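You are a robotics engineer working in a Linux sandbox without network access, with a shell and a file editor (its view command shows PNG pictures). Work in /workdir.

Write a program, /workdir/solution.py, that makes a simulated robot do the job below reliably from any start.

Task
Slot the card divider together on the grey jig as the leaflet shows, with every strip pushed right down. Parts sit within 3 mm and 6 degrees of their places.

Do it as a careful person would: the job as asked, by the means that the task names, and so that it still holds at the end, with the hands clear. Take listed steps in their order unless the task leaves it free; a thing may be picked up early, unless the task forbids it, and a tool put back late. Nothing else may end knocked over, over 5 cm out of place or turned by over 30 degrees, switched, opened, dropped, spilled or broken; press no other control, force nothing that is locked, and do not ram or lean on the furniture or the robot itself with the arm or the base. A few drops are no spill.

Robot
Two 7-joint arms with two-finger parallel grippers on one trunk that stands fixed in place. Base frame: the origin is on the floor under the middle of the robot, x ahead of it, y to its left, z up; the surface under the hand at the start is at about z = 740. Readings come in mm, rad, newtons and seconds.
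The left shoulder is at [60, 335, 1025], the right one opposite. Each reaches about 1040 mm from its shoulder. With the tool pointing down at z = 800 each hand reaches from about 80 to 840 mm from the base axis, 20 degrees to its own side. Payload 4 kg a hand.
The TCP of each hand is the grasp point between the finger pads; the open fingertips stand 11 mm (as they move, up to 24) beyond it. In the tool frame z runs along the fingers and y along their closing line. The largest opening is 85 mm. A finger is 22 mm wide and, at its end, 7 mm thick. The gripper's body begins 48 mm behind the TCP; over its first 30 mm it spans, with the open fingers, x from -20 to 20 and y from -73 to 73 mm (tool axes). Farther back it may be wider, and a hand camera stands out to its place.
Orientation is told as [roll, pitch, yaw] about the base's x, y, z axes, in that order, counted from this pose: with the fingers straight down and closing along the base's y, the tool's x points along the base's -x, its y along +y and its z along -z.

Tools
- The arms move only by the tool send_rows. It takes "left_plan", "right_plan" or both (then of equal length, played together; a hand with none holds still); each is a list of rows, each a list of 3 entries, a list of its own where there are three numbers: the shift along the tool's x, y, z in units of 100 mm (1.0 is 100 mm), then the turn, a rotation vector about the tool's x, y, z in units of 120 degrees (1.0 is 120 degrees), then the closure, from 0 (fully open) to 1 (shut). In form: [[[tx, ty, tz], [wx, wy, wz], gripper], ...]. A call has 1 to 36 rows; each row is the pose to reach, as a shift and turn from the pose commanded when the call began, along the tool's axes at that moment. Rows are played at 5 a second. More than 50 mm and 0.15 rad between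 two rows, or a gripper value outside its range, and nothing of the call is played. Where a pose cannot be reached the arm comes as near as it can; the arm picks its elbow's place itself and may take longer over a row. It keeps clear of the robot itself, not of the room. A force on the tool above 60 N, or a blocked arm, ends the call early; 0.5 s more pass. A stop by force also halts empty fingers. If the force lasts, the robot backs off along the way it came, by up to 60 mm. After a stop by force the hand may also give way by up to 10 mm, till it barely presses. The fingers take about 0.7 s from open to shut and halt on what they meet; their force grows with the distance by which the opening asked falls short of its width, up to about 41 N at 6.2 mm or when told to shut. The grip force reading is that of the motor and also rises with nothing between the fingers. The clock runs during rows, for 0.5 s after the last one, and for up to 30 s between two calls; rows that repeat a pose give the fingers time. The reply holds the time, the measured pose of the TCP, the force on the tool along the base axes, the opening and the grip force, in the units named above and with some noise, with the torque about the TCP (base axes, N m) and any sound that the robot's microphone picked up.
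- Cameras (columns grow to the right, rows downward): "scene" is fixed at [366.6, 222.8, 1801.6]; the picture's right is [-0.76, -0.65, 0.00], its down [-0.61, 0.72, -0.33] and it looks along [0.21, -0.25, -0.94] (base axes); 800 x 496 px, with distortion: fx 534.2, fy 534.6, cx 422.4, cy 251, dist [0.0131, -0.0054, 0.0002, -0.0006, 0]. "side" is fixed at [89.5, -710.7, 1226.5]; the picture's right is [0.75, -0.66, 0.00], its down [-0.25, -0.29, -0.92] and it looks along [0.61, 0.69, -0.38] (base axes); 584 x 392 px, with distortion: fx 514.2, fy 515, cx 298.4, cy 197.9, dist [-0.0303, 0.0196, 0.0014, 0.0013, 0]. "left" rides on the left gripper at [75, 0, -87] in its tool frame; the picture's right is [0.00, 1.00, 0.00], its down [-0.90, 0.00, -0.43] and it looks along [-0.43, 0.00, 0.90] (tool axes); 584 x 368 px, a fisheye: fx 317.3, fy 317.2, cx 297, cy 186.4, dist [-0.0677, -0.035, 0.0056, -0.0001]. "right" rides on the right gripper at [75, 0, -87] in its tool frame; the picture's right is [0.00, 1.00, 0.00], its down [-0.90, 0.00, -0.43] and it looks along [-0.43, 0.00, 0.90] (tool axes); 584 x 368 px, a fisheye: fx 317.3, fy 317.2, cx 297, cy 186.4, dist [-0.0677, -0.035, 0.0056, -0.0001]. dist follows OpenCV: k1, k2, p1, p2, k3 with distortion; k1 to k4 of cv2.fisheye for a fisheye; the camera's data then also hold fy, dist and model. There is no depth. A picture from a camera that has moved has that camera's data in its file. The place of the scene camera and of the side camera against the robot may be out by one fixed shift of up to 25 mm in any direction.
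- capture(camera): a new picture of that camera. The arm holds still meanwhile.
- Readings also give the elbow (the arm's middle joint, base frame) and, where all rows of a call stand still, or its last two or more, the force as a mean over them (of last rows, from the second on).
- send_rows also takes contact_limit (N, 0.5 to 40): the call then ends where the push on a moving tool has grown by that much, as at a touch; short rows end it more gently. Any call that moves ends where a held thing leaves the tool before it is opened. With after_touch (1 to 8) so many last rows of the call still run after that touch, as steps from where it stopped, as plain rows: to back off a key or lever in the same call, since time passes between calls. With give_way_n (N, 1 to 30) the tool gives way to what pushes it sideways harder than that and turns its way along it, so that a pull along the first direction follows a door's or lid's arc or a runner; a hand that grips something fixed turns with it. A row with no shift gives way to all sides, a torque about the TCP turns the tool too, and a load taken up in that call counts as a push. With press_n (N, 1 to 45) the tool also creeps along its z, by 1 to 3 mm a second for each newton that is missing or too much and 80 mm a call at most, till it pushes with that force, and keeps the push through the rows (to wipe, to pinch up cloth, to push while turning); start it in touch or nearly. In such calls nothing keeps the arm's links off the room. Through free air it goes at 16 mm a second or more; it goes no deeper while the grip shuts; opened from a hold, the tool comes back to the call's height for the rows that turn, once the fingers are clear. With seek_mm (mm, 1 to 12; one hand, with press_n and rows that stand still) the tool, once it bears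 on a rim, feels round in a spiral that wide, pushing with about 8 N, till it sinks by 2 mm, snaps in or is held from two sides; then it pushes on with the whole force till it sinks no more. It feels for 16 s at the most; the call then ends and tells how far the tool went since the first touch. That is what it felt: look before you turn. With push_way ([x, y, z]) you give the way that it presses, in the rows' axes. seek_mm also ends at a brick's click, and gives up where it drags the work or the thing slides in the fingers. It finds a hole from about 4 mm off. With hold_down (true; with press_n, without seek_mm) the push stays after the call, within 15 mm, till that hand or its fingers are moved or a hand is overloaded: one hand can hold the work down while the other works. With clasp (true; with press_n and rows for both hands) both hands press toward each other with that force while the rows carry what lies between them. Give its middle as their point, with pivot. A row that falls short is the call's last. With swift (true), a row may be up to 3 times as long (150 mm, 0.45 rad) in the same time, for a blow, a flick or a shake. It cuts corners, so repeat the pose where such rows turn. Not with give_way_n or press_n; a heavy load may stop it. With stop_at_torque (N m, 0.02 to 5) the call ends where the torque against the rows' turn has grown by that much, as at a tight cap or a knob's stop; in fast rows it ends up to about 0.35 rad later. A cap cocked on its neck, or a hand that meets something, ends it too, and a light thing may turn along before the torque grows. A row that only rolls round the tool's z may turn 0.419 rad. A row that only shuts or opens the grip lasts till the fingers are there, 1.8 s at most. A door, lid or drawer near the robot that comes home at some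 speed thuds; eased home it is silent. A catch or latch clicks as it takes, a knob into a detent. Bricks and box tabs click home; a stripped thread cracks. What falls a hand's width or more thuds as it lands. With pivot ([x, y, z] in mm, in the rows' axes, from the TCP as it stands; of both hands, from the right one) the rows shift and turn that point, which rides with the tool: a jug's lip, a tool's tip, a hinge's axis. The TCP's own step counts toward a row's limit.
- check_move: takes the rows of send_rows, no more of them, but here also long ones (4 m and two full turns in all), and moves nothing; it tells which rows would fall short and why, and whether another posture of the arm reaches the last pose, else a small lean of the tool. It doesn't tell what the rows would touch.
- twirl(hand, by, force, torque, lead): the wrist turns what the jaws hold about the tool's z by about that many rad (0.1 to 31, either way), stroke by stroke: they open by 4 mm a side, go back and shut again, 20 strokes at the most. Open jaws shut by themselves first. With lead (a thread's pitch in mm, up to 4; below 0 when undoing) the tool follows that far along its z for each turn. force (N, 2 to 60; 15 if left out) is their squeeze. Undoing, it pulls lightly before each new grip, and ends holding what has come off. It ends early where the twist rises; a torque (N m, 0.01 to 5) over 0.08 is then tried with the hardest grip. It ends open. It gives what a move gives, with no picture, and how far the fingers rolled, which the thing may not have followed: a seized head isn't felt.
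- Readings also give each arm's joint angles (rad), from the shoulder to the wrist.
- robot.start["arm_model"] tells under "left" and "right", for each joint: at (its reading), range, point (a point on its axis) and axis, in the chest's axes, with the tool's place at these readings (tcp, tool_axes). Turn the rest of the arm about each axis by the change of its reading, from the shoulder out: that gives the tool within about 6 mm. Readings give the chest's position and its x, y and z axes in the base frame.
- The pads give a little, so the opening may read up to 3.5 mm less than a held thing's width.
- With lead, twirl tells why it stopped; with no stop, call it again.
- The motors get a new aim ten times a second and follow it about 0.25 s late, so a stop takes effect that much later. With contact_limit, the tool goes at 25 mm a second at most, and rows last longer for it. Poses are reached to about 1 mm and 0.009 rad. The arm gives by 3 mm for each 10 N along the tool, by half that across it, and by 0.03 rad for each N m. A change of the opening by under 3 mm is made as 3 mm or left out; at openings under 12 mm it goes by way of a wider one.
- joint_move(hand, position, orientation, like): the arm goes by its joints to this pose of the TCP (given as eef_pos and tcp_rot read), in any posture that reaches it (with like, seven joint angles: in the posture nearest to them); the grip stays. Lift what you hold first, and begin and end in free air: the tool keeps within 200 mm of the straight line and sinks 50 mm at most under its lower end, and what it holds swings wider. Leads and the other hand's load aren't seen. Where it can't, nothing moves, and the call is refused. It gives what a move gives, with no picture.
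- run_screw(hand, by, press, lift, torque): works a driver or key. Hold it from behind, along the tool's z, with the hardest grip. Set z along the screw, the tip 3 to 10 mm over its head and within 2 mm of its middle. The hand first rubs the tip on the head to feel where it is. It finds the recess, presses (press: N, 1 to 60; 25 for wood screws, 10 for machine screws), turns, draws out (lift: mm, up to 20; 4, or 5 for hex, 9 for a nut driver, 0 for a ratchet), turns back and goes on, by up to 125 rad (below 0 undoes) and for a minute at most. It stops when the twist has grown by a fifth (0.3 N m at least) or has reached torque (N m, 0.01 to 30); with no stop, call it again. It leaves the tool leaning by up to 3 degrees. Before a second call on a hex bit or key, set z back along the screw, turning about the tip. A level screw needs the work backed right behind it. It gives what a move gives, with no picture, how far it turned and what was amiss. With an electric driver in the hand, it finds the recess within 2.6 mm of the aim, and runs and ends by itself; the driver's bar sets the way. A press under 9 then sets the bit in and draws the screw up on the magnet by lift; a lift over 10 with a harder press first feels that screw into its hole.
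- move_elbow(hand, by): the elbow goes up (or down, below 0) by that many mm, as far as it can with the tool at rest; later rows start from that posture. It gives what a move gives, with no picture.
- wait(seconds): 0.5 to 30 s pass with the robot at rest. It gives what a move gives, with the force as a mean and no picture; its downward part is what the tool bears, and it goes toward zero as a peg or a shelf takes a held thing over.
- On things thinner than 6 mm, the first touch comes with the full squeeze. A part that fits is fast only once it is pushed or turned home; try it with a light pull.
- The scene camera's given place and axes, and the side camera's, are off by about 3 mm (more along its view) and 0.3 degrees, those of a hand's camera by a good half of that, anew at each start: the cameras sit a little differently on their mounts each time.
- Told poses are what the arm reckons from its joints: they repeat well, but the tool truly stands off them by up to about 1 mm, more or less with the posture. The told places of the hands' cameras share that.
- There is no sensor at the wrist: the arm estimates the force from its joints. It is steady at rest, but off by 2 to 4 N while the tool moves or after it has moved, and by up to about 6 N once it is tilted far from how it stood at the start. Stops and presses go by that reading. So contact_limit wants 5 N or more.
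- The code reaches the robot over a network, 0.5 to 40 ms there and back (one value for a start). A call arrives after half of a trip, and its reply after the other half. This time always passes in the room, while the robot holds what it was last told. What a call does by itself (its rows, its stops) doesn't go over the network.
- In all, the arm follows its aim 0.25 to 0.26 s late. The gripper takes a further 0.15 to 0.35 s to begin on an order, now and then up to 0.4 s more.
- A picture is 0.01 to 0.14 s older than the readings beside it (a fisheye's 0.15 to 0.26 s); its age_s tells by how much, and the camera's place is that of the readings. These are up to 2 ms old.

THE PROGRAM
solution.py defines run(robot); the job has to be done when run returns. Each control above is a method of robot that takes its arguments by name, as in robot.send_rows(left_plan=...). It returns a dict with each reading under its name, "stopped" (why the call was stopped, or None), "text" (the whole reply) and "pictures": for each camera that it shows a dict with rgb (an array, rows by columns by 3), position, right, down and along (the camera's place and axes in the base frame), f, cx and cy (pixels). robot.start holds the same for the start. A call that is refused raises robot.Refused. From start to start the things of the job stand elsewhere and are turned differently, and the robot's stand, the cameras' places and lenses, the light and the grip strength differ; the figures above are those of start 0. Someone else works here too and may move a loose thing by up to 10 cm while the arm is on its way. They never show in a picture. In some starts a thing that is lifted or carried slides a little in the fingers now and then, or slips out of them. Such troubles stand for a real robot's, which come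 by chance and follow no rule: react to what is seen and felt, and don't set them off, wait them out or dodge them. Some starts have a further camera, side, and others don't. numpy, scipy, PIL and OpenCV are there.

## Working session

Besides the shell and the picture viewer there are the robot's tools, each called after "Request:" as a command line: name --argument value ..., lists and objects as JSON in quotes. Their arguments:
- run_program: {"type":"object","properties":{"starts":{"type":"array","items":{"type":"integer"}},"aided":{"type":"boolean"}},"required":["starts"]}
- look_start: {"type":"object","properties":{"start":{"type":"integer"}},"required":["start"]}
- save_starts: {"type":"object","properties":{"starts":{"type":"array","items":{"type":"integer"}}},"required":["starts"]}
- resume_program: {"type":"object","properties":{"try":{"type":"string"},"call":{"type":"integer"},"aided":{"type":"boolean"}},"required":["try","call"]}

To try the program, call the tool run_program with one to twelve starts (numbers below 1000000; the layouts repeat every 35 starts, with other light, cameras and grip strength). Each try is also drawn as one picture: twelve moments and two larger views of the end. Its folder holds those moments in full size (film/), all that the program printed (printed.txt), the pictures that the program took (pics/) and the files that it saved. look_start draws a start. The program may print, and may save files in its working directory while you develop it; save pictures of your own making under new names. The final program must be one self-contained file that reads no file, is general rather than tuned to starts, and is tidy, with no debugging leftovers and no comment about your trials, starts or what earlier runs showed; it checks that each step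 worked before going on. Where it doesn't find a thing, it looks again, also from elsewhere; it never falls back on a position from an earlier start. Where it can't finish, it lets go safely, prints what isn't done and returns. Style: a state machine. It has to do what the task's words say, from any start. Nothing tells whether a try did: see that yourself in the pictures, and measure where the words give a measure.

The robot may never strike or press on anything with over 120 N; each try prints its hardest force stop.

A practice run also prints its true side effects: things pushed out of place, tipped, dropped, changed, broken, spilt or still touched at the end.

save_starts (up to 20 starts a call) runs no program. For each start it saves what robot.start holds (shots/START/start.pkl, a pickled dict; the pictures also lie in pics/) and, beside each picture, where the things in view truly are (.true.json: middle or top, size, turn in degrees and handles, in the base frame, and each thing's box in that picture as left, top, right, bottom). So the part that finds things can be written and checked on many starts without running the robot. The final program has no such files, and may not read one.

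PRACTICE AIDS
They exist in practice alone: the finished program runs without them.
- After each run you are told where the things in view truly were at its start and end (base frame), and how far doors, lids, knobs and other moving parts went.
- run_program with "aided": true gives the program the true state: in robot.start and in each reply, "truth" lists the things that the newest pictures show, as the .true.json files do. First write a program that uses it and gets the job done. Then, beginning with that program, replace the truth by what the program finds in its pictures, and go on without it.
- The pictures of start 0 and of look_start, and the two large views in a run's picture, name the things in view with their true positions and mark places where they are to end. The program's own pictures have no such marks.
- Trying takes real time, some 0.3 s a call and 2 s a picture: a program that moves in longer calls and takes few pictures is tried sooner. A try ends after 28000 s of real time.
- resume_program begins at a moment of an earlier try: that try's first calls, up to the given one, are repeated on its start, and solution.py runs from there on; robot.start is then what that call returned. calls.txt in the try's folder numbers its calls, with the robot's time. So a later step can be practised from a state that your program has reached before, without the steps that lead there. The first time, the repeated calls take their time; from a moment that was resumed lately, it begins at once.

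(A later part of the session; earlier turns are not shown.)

Request:
run_program --starts '[1009,1010,1011,1012,1013,1014,1015,1016,1017,1018,1019,1020]'

```text
start 1009: the program ran to its end; ended at 676 s after 346 calls; force stops 0; side effects: none; picture: runs/057_start1009/film.png
truly, at the start (base frame, mm): divider jig middle [678.0, -34.0, 763.0], turned -90.0 degrees; long divider strip middle [612.0, 271.0, 781.0], turned -80.0 degrees; long divider strip middle [649.0, 278.0, 781.0], turned -80.0 degrees; long divider strip middle [686.0, 284.0, 781.0], turned -80.0 degrees; long divider strip middle [724.0, 291.0, 781.0], turned -80.0 degrees; long divider strip middle [761.0, 298.0, 781.0], turned -80.0 degrees; short divider strip middle [583.0, -325.0, 781.0], turned -90.0 degrees; short divider strip middle [621.0, -325.0, 781.0], turned -90.0 degrees; short divider strip middle [659.0, -325.0, 781.0], turned -90.0 degrees; short divider strip middle [697.0, -325.0, 781.0], turned -90.0 degrees; short divider strip middle [735.0, -325.0, 781.0], turned -90.0 degrees; short divider strip middle [773.0, -325.0, 781.0], turned -90.0 degrees; short strip stand middle [678.0, -325.0, 755.0], turned -90.0 degrees; long strip stand middle [686.0, 284.0, 755.0], turned -80.0 degrees
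truly, at the end (base frame, mm): divider jig middle [680.0, -35.0, 763.0], turned -90.0 degrees; long divider strip middle [756.0, -34.0, 795.0], turned -90.0 degrees; long divider strip middle [718.0, -35.0, 795.0], turned -90.0 degrees; long divider strip middle [680.0, -35.0, 795.0], turned -90.0 degrees; long divider strip middle [642.0, -35.0, 795.0], turned -90.0 degrees; long divider strip middle [604.0, -35.0, 795.0], turned -90.0 degrees; short divider strip middle [680.0, 61.0, 795.0], turned -180.0 degrees; short divider strip middle [679.0, -130.0, 795.0], turned -180.0 degrees; short divider strip middle [680.0, 22.0, 795.0], turned -180.0 degrees; short divider strip middle [680.0, -15.0, 795.0], turned 180.0 degrees; short divider strip middle [680.0, -54.0, 795.0], turned -180.0 degrees; short divider strip middle [679.0, -92.0, 795.0], turned -180.0 degrees; short strip stand middle [677.0, -325.0, 755.0], turned -90.0 degrees; long strip stand middle [686.0, 286.0, 755.0], turned -80.0 degrees

start 1010: the program ran to its end; ended at 697 s after 350 calls; force stops 0; side effects: none; picture: runs/057_start1010/film.png
truly, at the start (base frame, mm): divider jig middle [728.0, 66.0, 763.0], turned -90.0 degrees; long divider strip middle [644.0, 380.0, 781.0], turned -94.0 degrees; long divider strip middle [682.0, 377.0, 781.0], turned -94.0 degrees; long divider strip middle [720.0, 375.0, 781.0], turned -94.0 degrees; long divider strip middle [758.0, 372.0, 781.0], turned -94.0 degrees; long divider strip middle [796.0, 369.0, 781.0], turned -94.0 degrees; short divider strip middle [633.0, -225.0, 781.0], turned -90.0 degrees; short divider strip middle [671.0, -225.0, 781.0], turned -90.0 degrees; short divider strip middle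 [709.0, -225.0, 781.0], turned -90.0 degrees; short divider strip middle [747.0, -225.0, 781.0], turned -90.0 degrees; short divider strip middle [785.0, -225.0, 781.0], turned -90.0 degrees; short divider strip middle [823.0, -225.0, 781.0], turned -90.0 degrees; short strip stand middle [728.0, -225.0, 755.0], turned -90.0 degrees
truly, at the end (base frame, mm): divider jig middle [730.0, 68.0, 763.0], turned -90.0 degrees; long divider strip middle [806.0, 68.0, 795.0], turned -90.0 degrees; long divider strip middle [768.0, 68.0, 795.0], turned -90.0 degrees; long divider strip middle [730.0, 68.0, 795.0], turned -90.0 degrees; long divider strip middle [692.0, 68.0, 795.0], turned -90.0 degrees; long divider strip middle [654.0, 68.0, 795.0], turned -90.0 degrees; short divider strip middle [730.0, 164.0, 795.0], turned -180.0 degrees; short divider strip middle [730.0, -27.0, 795.0], turned -180.0 degrees; short divider strip middle [730.0, 126.0, 795.0], turned -180.0 degrees; short divider strip middle [730.0, 88.0, 795.0], turned 180.0 degrees; short divider strip middle [730.0, 50.0, 795.0], turned -180.0 degrees; short divider strip middle [730.0, 12.0, 795.0], turned 180.0 degrees; long strip stand middle [719.0, 373.0, 755.0], turned -94.0 degrees

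start 1011: the program ran to its end; ended at 680 s after 344 calls; force stops 0; side effects: none; picture: runs/057_start1011/film.png
truly, at the start (base frame, mm): divider jig middle [728.0, -84.0, 763.0], turned -90.0 degrees; long divider strip middle [642.0, 231.0, 781.0], turned -88.0 degrees; long divider strip middle [680.0, 232.0, 781.0], turned -88.0 degrees; long divider strip middle [718.0, 234.0, 781.0], turned -88.0 degrees; long divider strip middle [756.0, 235.0, 781.0], turned -88.0 degrees; long divider strip middle [794.0, 237.0, 781.0], turned -88.0 degrees; short divider strip middle [633.0, -375.0, 781.0], turned -90.0 degrees; short divider strip middle [671.0, -375.0, 781.0], turned -90.0 degrees; short divider strip middle [709.0, -375.0, 781.0], turned -90.0 degrees; short divider strip middle [747.0, -375.0, 781.0], turned -90.0 degrees; short divider strip middle [785.0, -375.0, 781.0], turned -90.0 degrees; short divider strip middle [823.0, -375.0, 781.0], turned -90.0 degrees; short strip stand middle [728.0, -375.0, 755.0], turned -90.0 degrees
truly, at the end (base frame, mm): divider jig middle [730.0, -85.0, 763.0], turned -90.0 degrees; long divider strip middle [806.0, -85.0, 795.0], turned -90.0 degrees; long divider strip middle [768.0, -85.0, 795.0], turned -90.0 degrees; long divider strip middle [730.0, -85.0, 795.0], turned -90.0 degrees; long divider strip middle [692.0, -85.0, 795.0], turned -90.0 degrees; long divider strip middle [654.0, -85.0, 795.0], turned -90.0 degrees; short divider strip middle [729.0, 11.0, 795.0], turned -180.0 degrees; short divider strip middle [729.0, -180.0, 795.0], turned -180.0 degrees; short divider strip middle [729.0, -28.0, 795.0], turned -179.0 degrees; short divider strip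 middle [729.0, -66.0, 795.0], turned -180.0 degrees; short divider strip middle [729.0, -104.0, 795.0], turned -180.0 degrees; short divider strip middle [729.0, -142.0, 795.0], turned 180.0 degrees; short strip stand middle [728.0, -375.0, 755.0], turned -90.0 degrees

start 1012: the program ran to its end; ended at 959 s after 456 calls; force stops 0; side effects: none; picture: runs/057_start1012/film.png
truly, at the start (base frame, mm): divider jig middle [628.0, -84.0, 763.0], turned -90.0 degrees; long divider strip middle [560.0, 216.0, 781.0], turned -88.0 degrees; long divider strip middle [598.0, 217.0, 781.0], turned -88.0 degrees; long divider strip middle [636.0, 219.0, 781.0], turned -88.0 degrees; long divider strip middle [674.0, 220.0, 781.0], turned -88.0 degrees; long divider strip middle [712.0, 222.0, 781.0], turned -88.0 degrees; short divider strip middle [533.0, -375.0, 781.0], turned -90.0 degrees; short divider strip middle [571.0, -375.0, 781.0], turned -90.0 degrees; short divider strip middle [609.0, -375.0, 781.0], turned -90.0 degrees; short divider strip middle [647.0, -375.0, 781.0], turned -90.0 degrees; short divider strip middle [685.0, -375.0, 781.0], turned -90.0 degrees; short divider strip middle [723.0, -375.0, 781.0], turned -90.0 degrees; short strip stand middle [628.0, -375.0, 755.0], turned -90.0 degrees; long strip stand middle [636.0, 219.0, 755.0], turned -88.0 degrees
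truly, at the end (base frame, mm): divider jig middle [629.0, -84.0, 763.0], turned -90.0 degrees; long divider strip middle [705.0, -83.0, 795.0], turned -90.0 degrees; long divider strip middle [667.0, -83.0, 795.0], turned -90.0 degrees; long divider strip middle [629.0, -84.0, 795.0], turned -90.0 degrees; long divider strip middle [591.0, -84.0, 795.0], turned -90.0 degrees; long divider strip middle [553.0, -84.0, 795.0], turned -90.0 degrees; short divider strip middle [629.0, 12.0, 795.0], turned -180.0 degrees; short divider strip middle [629.0, -179.0, 795.0], turned -180.0 degrees; short divider strip middle [629.0, -27.0, 795.0], turned -180.0 degrees; short divider strip middle [629.0, -65.0, 795.0], turned -180.0 degrees; short divider strip middle [629.0, -103.0, 795.0], turned -180.0 degrees; short divider strip middle [629.0, -141.0, 795.0], turned -180.0 degrees; short strip stand middle [626.0, -375.0, 755.0], turned -90.0 degrees; long strip stand middle [632.0, 217.0, 755.0], turned -88.0 degrees
A long strip has slipped out of the fingers.

start 1013: the program ran to its end; ended at 719 s after 361 calls; force stops 0; side effects: none; picture: runs/057_start1013/film.png
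truly, at the start (base frame, mm): divider jig middle [628.0, 16.0, 763.0], turned -90.0 degrees; long divider strip middle [557.0, 360.0, 781.0], turned -96.0 degrees; long divider strip middle [595.0, 356.0, 781.0], turned -96.0 degrees; long divider strip middle [633.0, 352.0, 781.0], turned -96.0 degrees; long divider strip middle [671.0, 348.0, 781.0], turned -96.0 degrees; long divider strip middle [708.0, 344.0, 781.0], turned -96.0 degrees; short divider strip middle [533.0, -275.0, 781.0], turned -90.0 degrees; short divider strip middle [571.0, -275.0, 781.0], turned -90.0 degrees; short divider strip middle [609.0, -275.0, 781.0], turned -90.0 degrees; short divider strip middle [647.0, -275.0, 781.0], turned -90.0 degrees; short divider strip middle [685.0, -275.0, 781.0], turned -90.0 degrees; short divider strip middle [723.0, -275.0, 781.0], turned -90.0 degrees; short strip stand middle [628.0, -275.0, 755.0], turned -90.0 degrees; long strip stand middle [633.0, 352.0, 755.0], turned -96.0 degrees
truly, at the end (base frame, mm): divider jig middle [628.0, 17.0, 763.0], turned -90.0 degrees; long divider strip middle [704.0, 18.0, 795.0], turned -90.0 degrees; long divider strip middle [666.0, 17.0, 795.0], turned -90.0 degrees; long divider strip middle [628.0, 17.0, 795.0], turned -90.0 degrees; long divider strip middle [590.0, 17.0, 795.0], turned -90.0 degrees; long divider strip middle [552.0, 17.0, 795.0], turned -90.0 degrees; short divider strip middle [627.0, 113.0, 795.0], turned -180.0 degrees; short divider strip middle [627.0, -78.0, 795.0], turned -179.0 degrees; short divider strip middle [627.0, 74.0, 795.0], turned -180.0 degrees; short divider strip middle [627.0, 36.0, 795.0], turned -180.0 degrees; short divider strip middle [627.0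, -2.0, 795.0], turned -180.0 degrees; short divider strip middle [627.0, -40.0, 795.0], turned -180.0 degrees; long strip stand middle [629.0, 353.0, 755.0], turned -96.0 degrees; short strip stand middle [622.0, -275.0, 755.0], turned -89.0 degrees
A short strip has slipped out of the fingers.

start 1014: the program ran to its end; ended at 645 s after 324 calls; force stops 0; side effects: none; picture: runs/057_start1014/film.png
truly, at the start (base frame, mm): divider jig middle [628.0, -84.0, 763.0], turned -90.0 degrees; long divider strip middle [564.0, 248.0, 781.0], turned -87.0 degrees; long divider strip middle [602.0, 250.0, 781.0], turned -87.0 degrees; long divider strip middle [640.0, 252.0, 781.0], turned -87.0 degrees; long divider strip middle [678.0, 254.0, 781.0], turned -87.0 degrees; long divider strip middle [716.0, 256.0, 781.0], turned -87.0 degrees; short divider strip middle [533.0, -375.0, 781.0], turned -90.0 degrees; short divider strip middle [571.0, -375.0, 781.0], turned -90.0 degrees; short divider strip middle [609.0, -375.0, 781.0], turned -90.0 degrees; short divider strip middle [647.0, -375.0, 781.0], turned -90.0 degrees; short divider strip middle [685.0, -375.0, 781.0], turned -90.0 degrees; short divider strip middle [723.0, -375.0, 781.0], turned -90.0 degrees; short strip stand middle [628.0, -375.0, 755.0], turned -90.0 degrees; long strip stand middle [640.0, 252.0, 755.0], turned -87.0 degrees
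truly, at the end (base frame, mm): divider jig middle [629.0, -85.0, 763.0], turned -90.0 degrees; long divider strip middle [705.0, -85.0, 795.0], turned -90.0 degrees; long divider strip middle [667.0, -85.0, 795.0], turned -90.0 degrees; long divider strip middle [629.0, -85.0, 795.0], turned -90.0 degrees; long divider strip middle [591.0, -85.0, 795.0], turned -90.0 degrees; long divider strip middle [553.0, -85.0, 795.0], turned -90.0 degrees; short divider strip middle [628.0, 11.0, 795.0], turned -180.0 degrees; short divider strip middle [629.0, -181.0, 795.0], turned -180.0 degrees; short divider strip middle [628.0, -28.0, 795.0], turned -179.0 degrees; short divider strip middle [628.0, -66.0, 795.0], turned -180.0 degrees; short divider strip middle [628.0, -105.0, 795.0], turned -180.0 degrees; short divider strip middle [629.0, -142.0, 795.0], turned 180.0 degrees; short strip stand middle [619.0, -374.0, 755.0], turned -90.0 degrees; long strip stand middle [637.0, 252.0, 755.0], turned -87.0 degrees

start 1015: the program ran to its end; ended at 665 s after 338 calls; force stops 0; side effects: none; picture: runs/057_start1015/film.png
truly, at the start (base frame, mm): divider jig middle [678.0, -34.0, 763.0], turned -90.0 degrees; long divider strip middle [594.0, 292.0, 781.0], turned -78.0 degrees; long divider strip middle [631.0, 299.0, 781.0], turned -78.0 degrees; long divider strip middle [668.0, 307.0, 781.0], turned -78.0 degrees; long divider strip middle [705.0, 315.0, 781.0], turned -78.0 degrees; long divider strip middle [742.0, 322.0, 781.0], turned -78.0 degrees; short divider strip middle [583.0, -325.0, 781.0], turned -90.0 degrees; short divider strip middle [621.0, -325.0, 781.0], turned -90.0 degrees; short divider strip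 middle [659.0, -325.0, 781.0], turned -90.0 degrees; short divider strip middle [697.0, -325.0, 781.0], turned -90.0 degrees; short divider strip middle [735.0, -325.0, 781.0], turned -90.0 degrees; short divider strip middle [773.0, -325.0, 781.0], turned -90.0 degrees; short strip stand middle [678.0, -325.0, 755.0], turned -90.0 degrees; long strip stand middle [668.0, 307.0, 755.0], turned -78.0 degrees
truly, at the end (base frame, mm): divider jig middle [681.0, -33.0, 763.0], turned -90.0 degrees; long divider strip middle [756.0, -33.0, 795.0], turned -90.0 degrees; long divider strip middle [719.0, -33.0, 795.0], turned -90.0 degrees; long divider strip middle [681.0, -33.0, 795.0], turned -90.0 degrees; long divider strip middle [643.0, -33.0, 795.0], turned -90.0 degrees; long divider strip middle [605.0, -33.0, 795.0], turned -90.0 degrees; short divider strip middle [681.0, 62.0, 795.0], turned 180.0 degrees; short divider strip middle [680.0, -128.0, 795.0], turned 180.0 degrees; short divider strip middle [681.0, 24.0, 795.0], turned 180.0 degrees; short divider strip middle [681.0, -14.0, 795.0], turned 180.0 degrees; short divider strip middle [681.0, -52.0, 795.0], turned 179.0 degrees; short divider strip middle [680.0, -90.0, 795.0], turned 179.0 degrees; long strip stand middle [663.0, 306.0, 755.0], turned -78.0 degrees; short strip stand middle [678.0, -324.0, 755.0], turned -90.0 degrees

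start 1016: the program ran to its end; ended at 684 s after 344 calls; force stops 0; side effects: none; picture: runs/057_start1016/film.png
truly, at the start (base frame, mm): divider jig middle [628.0, 66.0, 763.0], turned -90.0 degrees; long divider strip middle [558.0, 371.0, 781.0], turned -93.0 degrees; long divider strip middle [596.0, 369.0, 781.0], turned -93.0 degrees; long divider strip middle [634.0, 367.0, 781.0], turned -93.0 degrees; long divider strip middle [672.0, 366.0, 781.0], turned -93.0 degrees; long divider strip middle [709.0, 364.0, 781.0], turned -93.0 degrees; short divider strip middle [533.0, -225.0, 781.0], turned -90.0 degrees; short divider strip middle [571.0, -225.0, 781.0], turned -90.0 degrees; short divider strip middle [609.0, -225.0, 781.0], turned -90.0 degrees; short divider strip middle [647.0, -225.0, 781.0], turned -90.0 degrees; short divider strip middle [685.0, -225.0, 781.0], turned -90.0 degrees; short divider strip middle [723.0, -225.0, 781.0], turned -90.0 degrees; short strip stand middle [628.0, -225.0, 755.0], turned -90.0 degrees; long strip stand middle [634.0, 367.0, 755.0], turned -93.0 degrees
truly, at the end (base frame, mm): divider jig middle [625.0, 67.0, 763.0], turned -90.0 degrees; long divider strip middle [701.0, 67.0, 795.0], turned -90.0 degrees; long divider strip middle [663.0, 67.0, 795.0], turned -90.0 degrees; long divider strip middle [625.0, 67.0, 795.0], turned -90.0 degrees; long divider strip middle [587.0, 66.0, 795.0], turned -90.0 degrees; long divider strip middle [549.0, 66.0, 795.0], turned -90.0 degrees; short divider strip middle [624.0, 162.0, 795.0], turned -180.0 degrees; short divider strip middle [625.0, -29.0, 795.0], turned -180.0 degrees; short divider strip middle [624.0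, 124.0, 795.0], turned -180.0 degrees; short divider strip middle [625.0, 86.0, 795.0], turned -180.0 degrees; short divider strip middle [625.0, 48.0, 795.0], turned -180.0 degrees; short divider strip middle [625.0, 10.0, 795.0], turned -180.0 degrees; long strip stand middle [630.0, 368.0, 755.0], turned -93.0 degrees; short strip stand middle [622.0, -225.0, 755.0], turned -90.0 degrees
A short strip does not sit right yet.

start 1017: the program ran to its end; ended at 694 s after 348 calls; force stops 0; side effects: none; picture: runs/057_start1017/film.png
truly, at the start (base frame, mm): divider jig middle [678.0, -34.0, 763.0], turned -90.0 degrees; long divider strip middle [601.0, 300.0, 781.0], turned -86.0 degrees; long divider strip middle [639.0, 302.0, 781.0], turned -86.0 degrees; long divider strip middle [677.0, 305.0, 781.0], turned -86.0 degrees; long divider strip middle [715.0, 308.0, 781.0], turned -86.0 degrees; long divider strip middle [753.0, 310.0, 781.0], turned -86.0 degrees; short divider strip middle [583.0, -325.0, 781.0], turned -90.0 degrees; short divider strip middle [621.0, -325.0, 781.0], turned -90.0 degrees; short divider strip middle [659.0, -325.0, 781.0], turned -90.0 degrees; short divider strip middle [697.0, -325.0, 781.0], turned -90.0 degrees; short divider strip middle [735.0, -325.0, 781.0], turned -90.0 degrees; short divider strip middle [773.0, -325.0, 781.0], turned -90.0 degrees; short strip stand middle [678.0, -325.0, 755.0], turned -90.0 degrees; long strip stand middle [677.0, 305.0, 755.0], turned -86.0 degrees
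truly, at the end (base frame, mm): divider jig middle [679.0, -35.0, 763.0], turned -90.0 degrees; long divider strip middle [755.0, -35.0, 795.0], turned -90.0 degrees; long divider strip middle [717.0, -35.0, 795.0], turned -90.0 degrees; long divider strip middle [679.0, -35.0, 795.0], turned -90.0 degrees; long divider strip middle [641.0, -34.0, 795.0], turned -90.0 degrees; long divider strip middle [603.0, -34.0, 795.0], turned -90.0 degrees; short divider strip middle [679.0, 61.0, 795.0], turned 180.0 degrees; short divider strip middle [678.0, -130.0, 795.0], turned 180.0 degrees; short divider strip middle [679.0, 23.0, 795.0], turned 180.0 degrees; short divider strip middle [679.0, -16.0, 795.0], turned 180.0 degrees; short divider strip middle [678.0, -54.0, 795.0], turned 180.0 degrees; short divider strip middle [678.0, -92.0, 795.0], turned 180.0 degrees; short strip stand middle [677.0, -324.0, 755.0], turned -90.0 degrees; long strip stand middle [673.0, 305.0, 755.0], turned -87.0 degrees

start 1018: the program ran to its end; ended at 747 s after 367 calls; force stops 0; side effects: none; picture: runs/057_start1018/film.png
truly, at the start (base frame, mm): divider jig middle [728.0, 66.0, 763.0], turned -90.0 degrees; long divider strip middle [661.0, 396.0, 781.0], turned -91.0 degrees; long divider strip middle [699.0, 395.0, 781.0], turned -91.0 degrees; long divider strip middle [737.0, 394.0, 781.0], turned -91.0 degrees; long divider strip middle [775.0, 393.0, 781.0], turned -91.0 degrees; long divider strip middle [813.0, 393.0, 781.0], turned -91.0 degrees; short divider strip middle [633.0, -225.0, 781.0], turned -90.0 degrees; short divider strip middle [671.0, -225.0, 781.0], turned -90.0 degrees; short divider strip middle [709.0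, -225.0, 781.0], turned -90.0 degrees; short divider strip middle [747.0, -225.0, 781.0], turned -90.0 degrees; short divider strip middle [785.0, -225.0, 781.0], turned -90.0 degrees; short divider strip middle [823.0, -225.0, 781.0], turned -90.0 degrees; short strip stand middle [728.0, -225.0, 755.0], turned -90.0 degrees; long strip stand middle [737.0, 394.0, 755.0], turned -91.0 degrees
truly, at the end (base frame, mm): divider jig middle [730.0, 68.0, 763.0], turned -90.0 degrees; long divider strip middle [805.0, 68.0, 795.0], turned -90.0 degrees; long divider strip middle [768.0, 68.0, 795.0], turned -90.0 degrees; long divider strip middle [730.0, 68.0, 795.0], turned -90.0 degrees; long divider strip middle [692.0, 69.0, 795.0], turned -90.0 degrees; long divider strip middle [653.0, 69.0, 795.0], turned -90.0 degrees; short divider strip middle [729.0, 164.0, 795.0], turned 179.0 degrees; short divider strip middle [729.0, -27.0, 795.0], turned 179.0 degrees; short divider strip middle [729.0, 125.0, 795.0], turned 180.0 degrees; short divider strip middle [729.0, 87.0, 795.0], turned 180.0 degrees; short divider strip middle [729.0, 49.0, 795.0], turned 179.0 degrees; short divider strip middle [729.0, 11.0, 795.0], turned 179.0 degrees; long strip stand middle [737.0, 393.0, 755.0], turned -91.0 degrees

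start 1019: the program ran to its end; ended at 793 s after 398 calls; force stops 0; side effects: none; picture: runs/057_start1019/film.png
truly, at the start (base frame, mm): divider jig middle [678.0, 16.0, 763.0], turned -90.0 degrees; long divider strip middle [607.0, 318.0, 781.0], turned -92.0 degrees; long divider strip middle [645.0, 317.0, 781.0], turned -92.0 degrees; long divider strip middle [683.0, 316.0, 781.0], turned -92.0 degrees; long divider strip middle [721.0, 314.0, 781.0], turned -92.0 degrees; long divider strip middle [759.0, 313.0, 781.0], turned -92.0 degrees; short divider strip middle [583.0, -275.0, 781.0], turned -90.0 degrees; short divider strip middle [621.0, -275.0, 781.0], turned -90.0 degrees; short divider strip middle [659.0, -275.0, 781.0], turned -90.0 degrees; short divider strip middle [697.0, -275.0, 781.0], turned -90.0 degrees; short divider strip middle [735.0, -275.0, 781.0], turned -90.0 degrees; short divider strip middle [773.0, -275.0, 781.0], turned -90.0 degrees; long strip stand middle [683.0, 316.0, 755.0], turned -92.0 degrees; short strip stand middle [678.0, -275.0, 755.0], turned -90.0 degrees
truly, at the end (base frame, mm): divider jig middle [679.0, 17.0, 763.0], turned -90.0 degrees; long divider strip middle [755.0, 18.0, 795.0], turned -90.0 degrees; long divider strip middle [717.0, 18.0, 795.0], turned -90.0 degrees; long divider strip middle [679.0, 17.0, 795.0], turned -90.0 degrees; long divider strip middle [641.0, 17.0, 795.0], turned -90.0 degrees; long divider strip middle [603.0, 17.0, 795.0], turned -90.0 degrees; short divider strip middle [678.0, 113.0, 795.0], turned -179.0 degrees; short divider strip middle [679.0, -78.0, 795.0], turned -179.0 degrees; short divider strip middle [678.0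, 74.0, 795.0], turned -179.0 degrees; short divider strip middle [678.0, 36.0, 795.0], turned -179.0 degrees; short divider strip middle [679.0, -1.0, 795.0], turned -180.0 degrees; short divider strip middle [679.0, -40.0, 795.0], turned -180.0 degrees; long strip stand middle [682.0, 315.0, 755.0], turned -92.0 degrees; short strip stand middle [678.0, -275.0, 755.0], turned -90.0 degrees
A long strip has slipped out of the fingers.

start 1020: the program ran to its end; ended at 672 s after 346 calls; force stops 0; side effects: none; picture: runs/057_start1020/film.png
truly, at the start (base frame, mm): divider jig middle [678.0, -84.0, 763.0], turned -90.0 degrees; long divider strip middle [614.0, 268.0, 781.0], turned -95.0 degrees; long divider strip middle [652.0, 265.0, 781.0], turned -95.0 degrees; long divider strip middle [690.0, 262.0, 781.0], turned -95.0 degrees; long divider strip middle [727.0, 258.0, 781.0], turned -95.0 degrees; long divider strip middle [765.0, 255.0, 781.0], turned -95.0 degrees; short divider strip middle [583.0, -375.0, 781.0], turned -90.0 degrees; short divider strip middle [621.0, -375.0, 781.0], turned -90.0 degrees; short divider strip middle [659.0, -375.0, 781.0], turned -90.0 degrees; short divider strip middle [697.0, -375.0, 781.0], turned -90.0 degrees; short divider strip middle [735.0, -375.0, 781.0], turned -90.0 degrees; short divider strip middle [773.0, -375.0, 781.0], turned -90.0 degrees; short strip stand middle [678.0, -375.0, 755.0], turned -90.0 degrees; long strip stand middle [690.0, 262.0, 755.0], turned -95.0 degrees
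truly, at the end (base frame, mm): divider jig middle [679.0, -85.0, 763.0], turned -90.0 degrees; long divider strip middle [755.0, -85.0, 795.0], turned -90.0 degrees; long divider strip middle [717.0, -86.0, 795.0], turned -90.0 degrees; long divider strip middle [679.0, -86.0, 795.0], turned -90.0 degrees; long divider strip middle [641.0, -86.0, 795.0], turned -90.0 degrees; long divider strip middle [603.0, -86.0, 795.0], turned -90.0 degrees; short divider strip middle [679.0, 10.0, 795.0], turned -180.0 degrees; short divider strip middle [679.0, -181.0, 795.0], turned -180.0 degrees; short divider strip middle [679.0, -29.0, 795.0], turned -180.0 degrees; short divider strip middle [679.0, -67.0, 795.0], turned -180.0 degrees; short divider strip middle [679.0, -105.0, 795.0], turned -180.0 degrees; short divider strip middle [679.0, -143.0, 795.0], turned -180.0 degrees; short strip stand middle [676.0, -375.0, 755.0], turned -90.0 degrees; long strip stand middle [689.0, 260.0, 755.0], turned -95.0 degrees
```

```bash
cd /workdir; md5sum solution.py; wc -l solution.py; ls -d runs/057*; ls runs/057_start1012; grep -n -i -E "truth|open\(|pickle|imwrite|debug" solution.py | head; sed -n 1,40p solution.py
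```

```text
b4d3c4d439615f51bc6cf8462e96be65  solution.py
1523 solution.py
runs/057_start1009
runs/057_start1010
runs/057_start1011
runs/057_start1012
runs/057_start1013
runs/057_start1014
runs/057_start1015
runs/057_start1016
runs/057_start1017
runs/057_start1018
runs/057_start1019
runs/057_start1020
calls.txt
film
film.png
pics
printed.txt
solution.py
"""Slots the card divider together on its jig, in the order that the leaflet shows.

Lengths are in mm and angles in rad. The jig and the stands have their own frames: y along the
long strips, x across them and away from the robot, z up from the table. A strip's frame lies
at its middle: x across its faces, y along it, z toward the edge that belongs on top.
"""
from collections import Counter
from contextlib import suppress
from dataclasses import dataclass
from enum import Enum, auto
from functools import partial
from itertools import product

import cv2
import numpy as np
from scipy import ndimage, optimize
from scipy.spatial.transform import Rotation

# ---------------------------------------------------------------- the parts

TABLE_Z, CORNER_CUT = 740.0, 155.0
PITCH = 38.0
HEIGHT, THICKNESS, SLOT_WIDTH, CHAMFER = 70.0, 3.0, 4.0, (4.0, 6.0)
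FLUTE = 7.5
JIG_HALF, JIG_FLOOR = (107.5, 145.0), 20.0
FORK_END, FORK_MOUTH, FORK_WIDTH, FORK_TOP = 107.0, 6.0, 22.0, 43.0
WALL_IN, WALL_OUT, WALL_HALF, WALL_TOP = 128.5, 138.5, 91.0, 46.0
STAND_FLOOR, HOLDER_HALF, HOLDER_MOUTH, HOLDER_TOP = 6.0, (8.5, 11.0), 5.0, 30.0
GREEN, GREY, RED, WOOD, CARD = range(5)


@dataclass(frozen=True)
class Kind:
    """A kind of strip, with its stand and the way in which it is handled.

    places: its offsets on the jig, in the leaflet's order.
    side, pick_yaw: the hand that takes it, and that hand's yaw against the strip.
    grip_offset: how far from its middle it is held, toward the hand's camera.
    """
    name: str
```

View /workdir/runs/057_start1012/film.png

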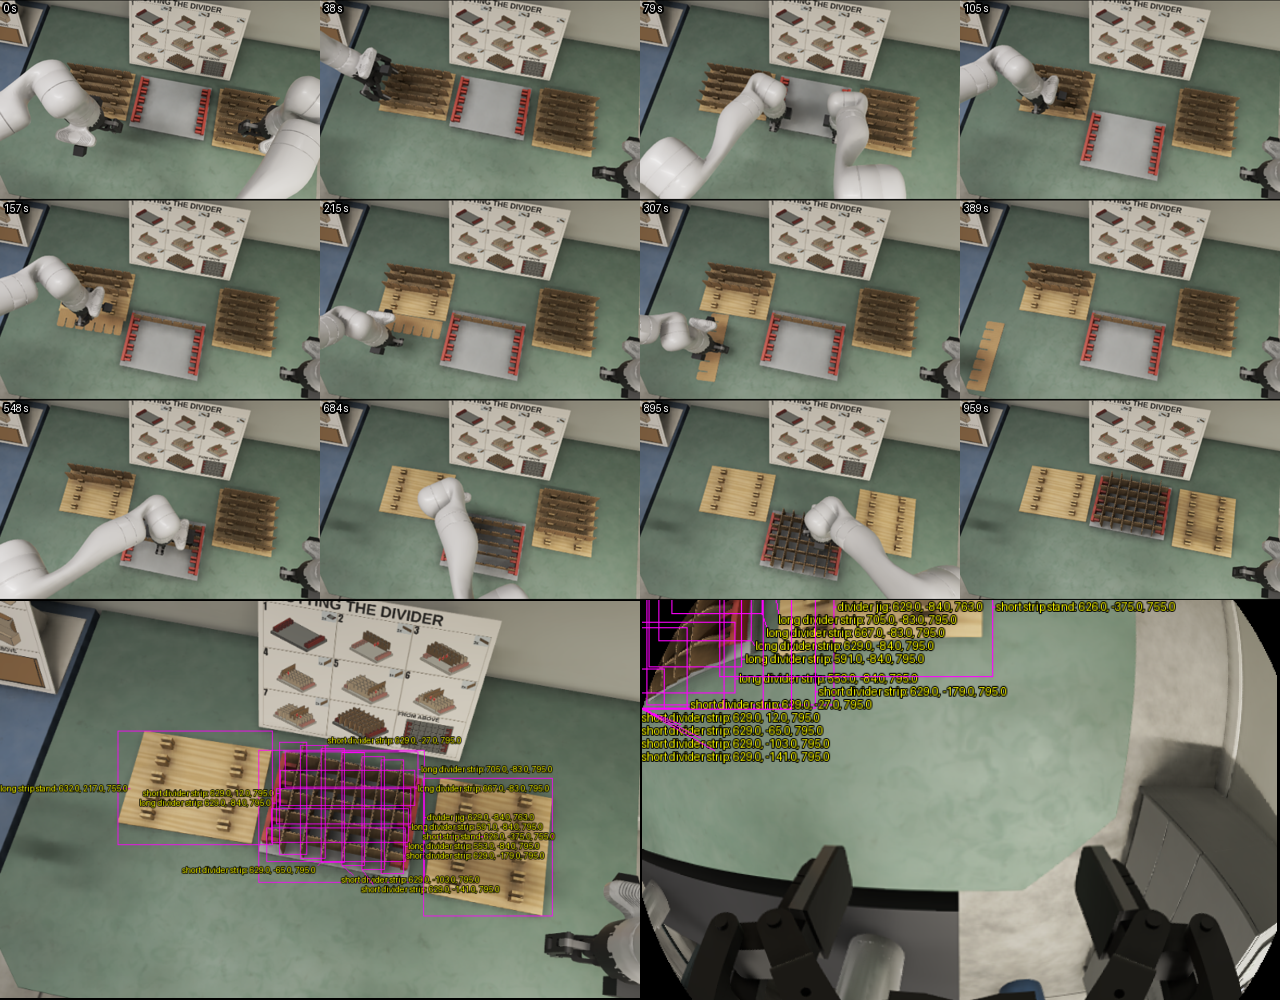

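```bash
cd /workdir; for s in 1009 1010 1011 1012 1013 1014 1015 1016 1017 1018 1019 1020; do echo "== $s $(md5sum < runs/057_start$s/solution.py)"; cat runs/057_start$s/printed.txt | cut -c1-200 | tail -8; done
```

```text
== 1009 b4d3c4d439615f51bc6cf8462e96be65  -
== 1010 b4d3c4d439615f51bc6cf8462e96be65  -
== 1011 b4d3c4d439615f51bc6cf8462e96be65  -
== 1012 b4d3c4d439615f51bc6cf8462e96be65  -
A long strip has slipped out of the fingers.
== 1013 b4d3c4d439615f51bc6cf8462e96be65  -
A short strip has slipped out of the fingers.
== 1014 b4d3c4d439615f51bc6cf8462e96be65  -
== 1015 b4d3c4d439615f51bc6cf8462e96be65  -
== 1016 b4d3c4d439615f51bc6cf8462e96be65  -
A short strip does not sit right yet.
== 1017 b4d3c4d439615f51bc6cf8462e96be65  -
== 1018 b4d3c4d439615f51bc6cf8462e96be65  -
== 1019 b4d3c4d439615f51bc6cf8462e96be65  -
A long strip has slipped out of the fingers.
== 1020 b4d3c4d439615f51bc6cf8462e96be65  -
```

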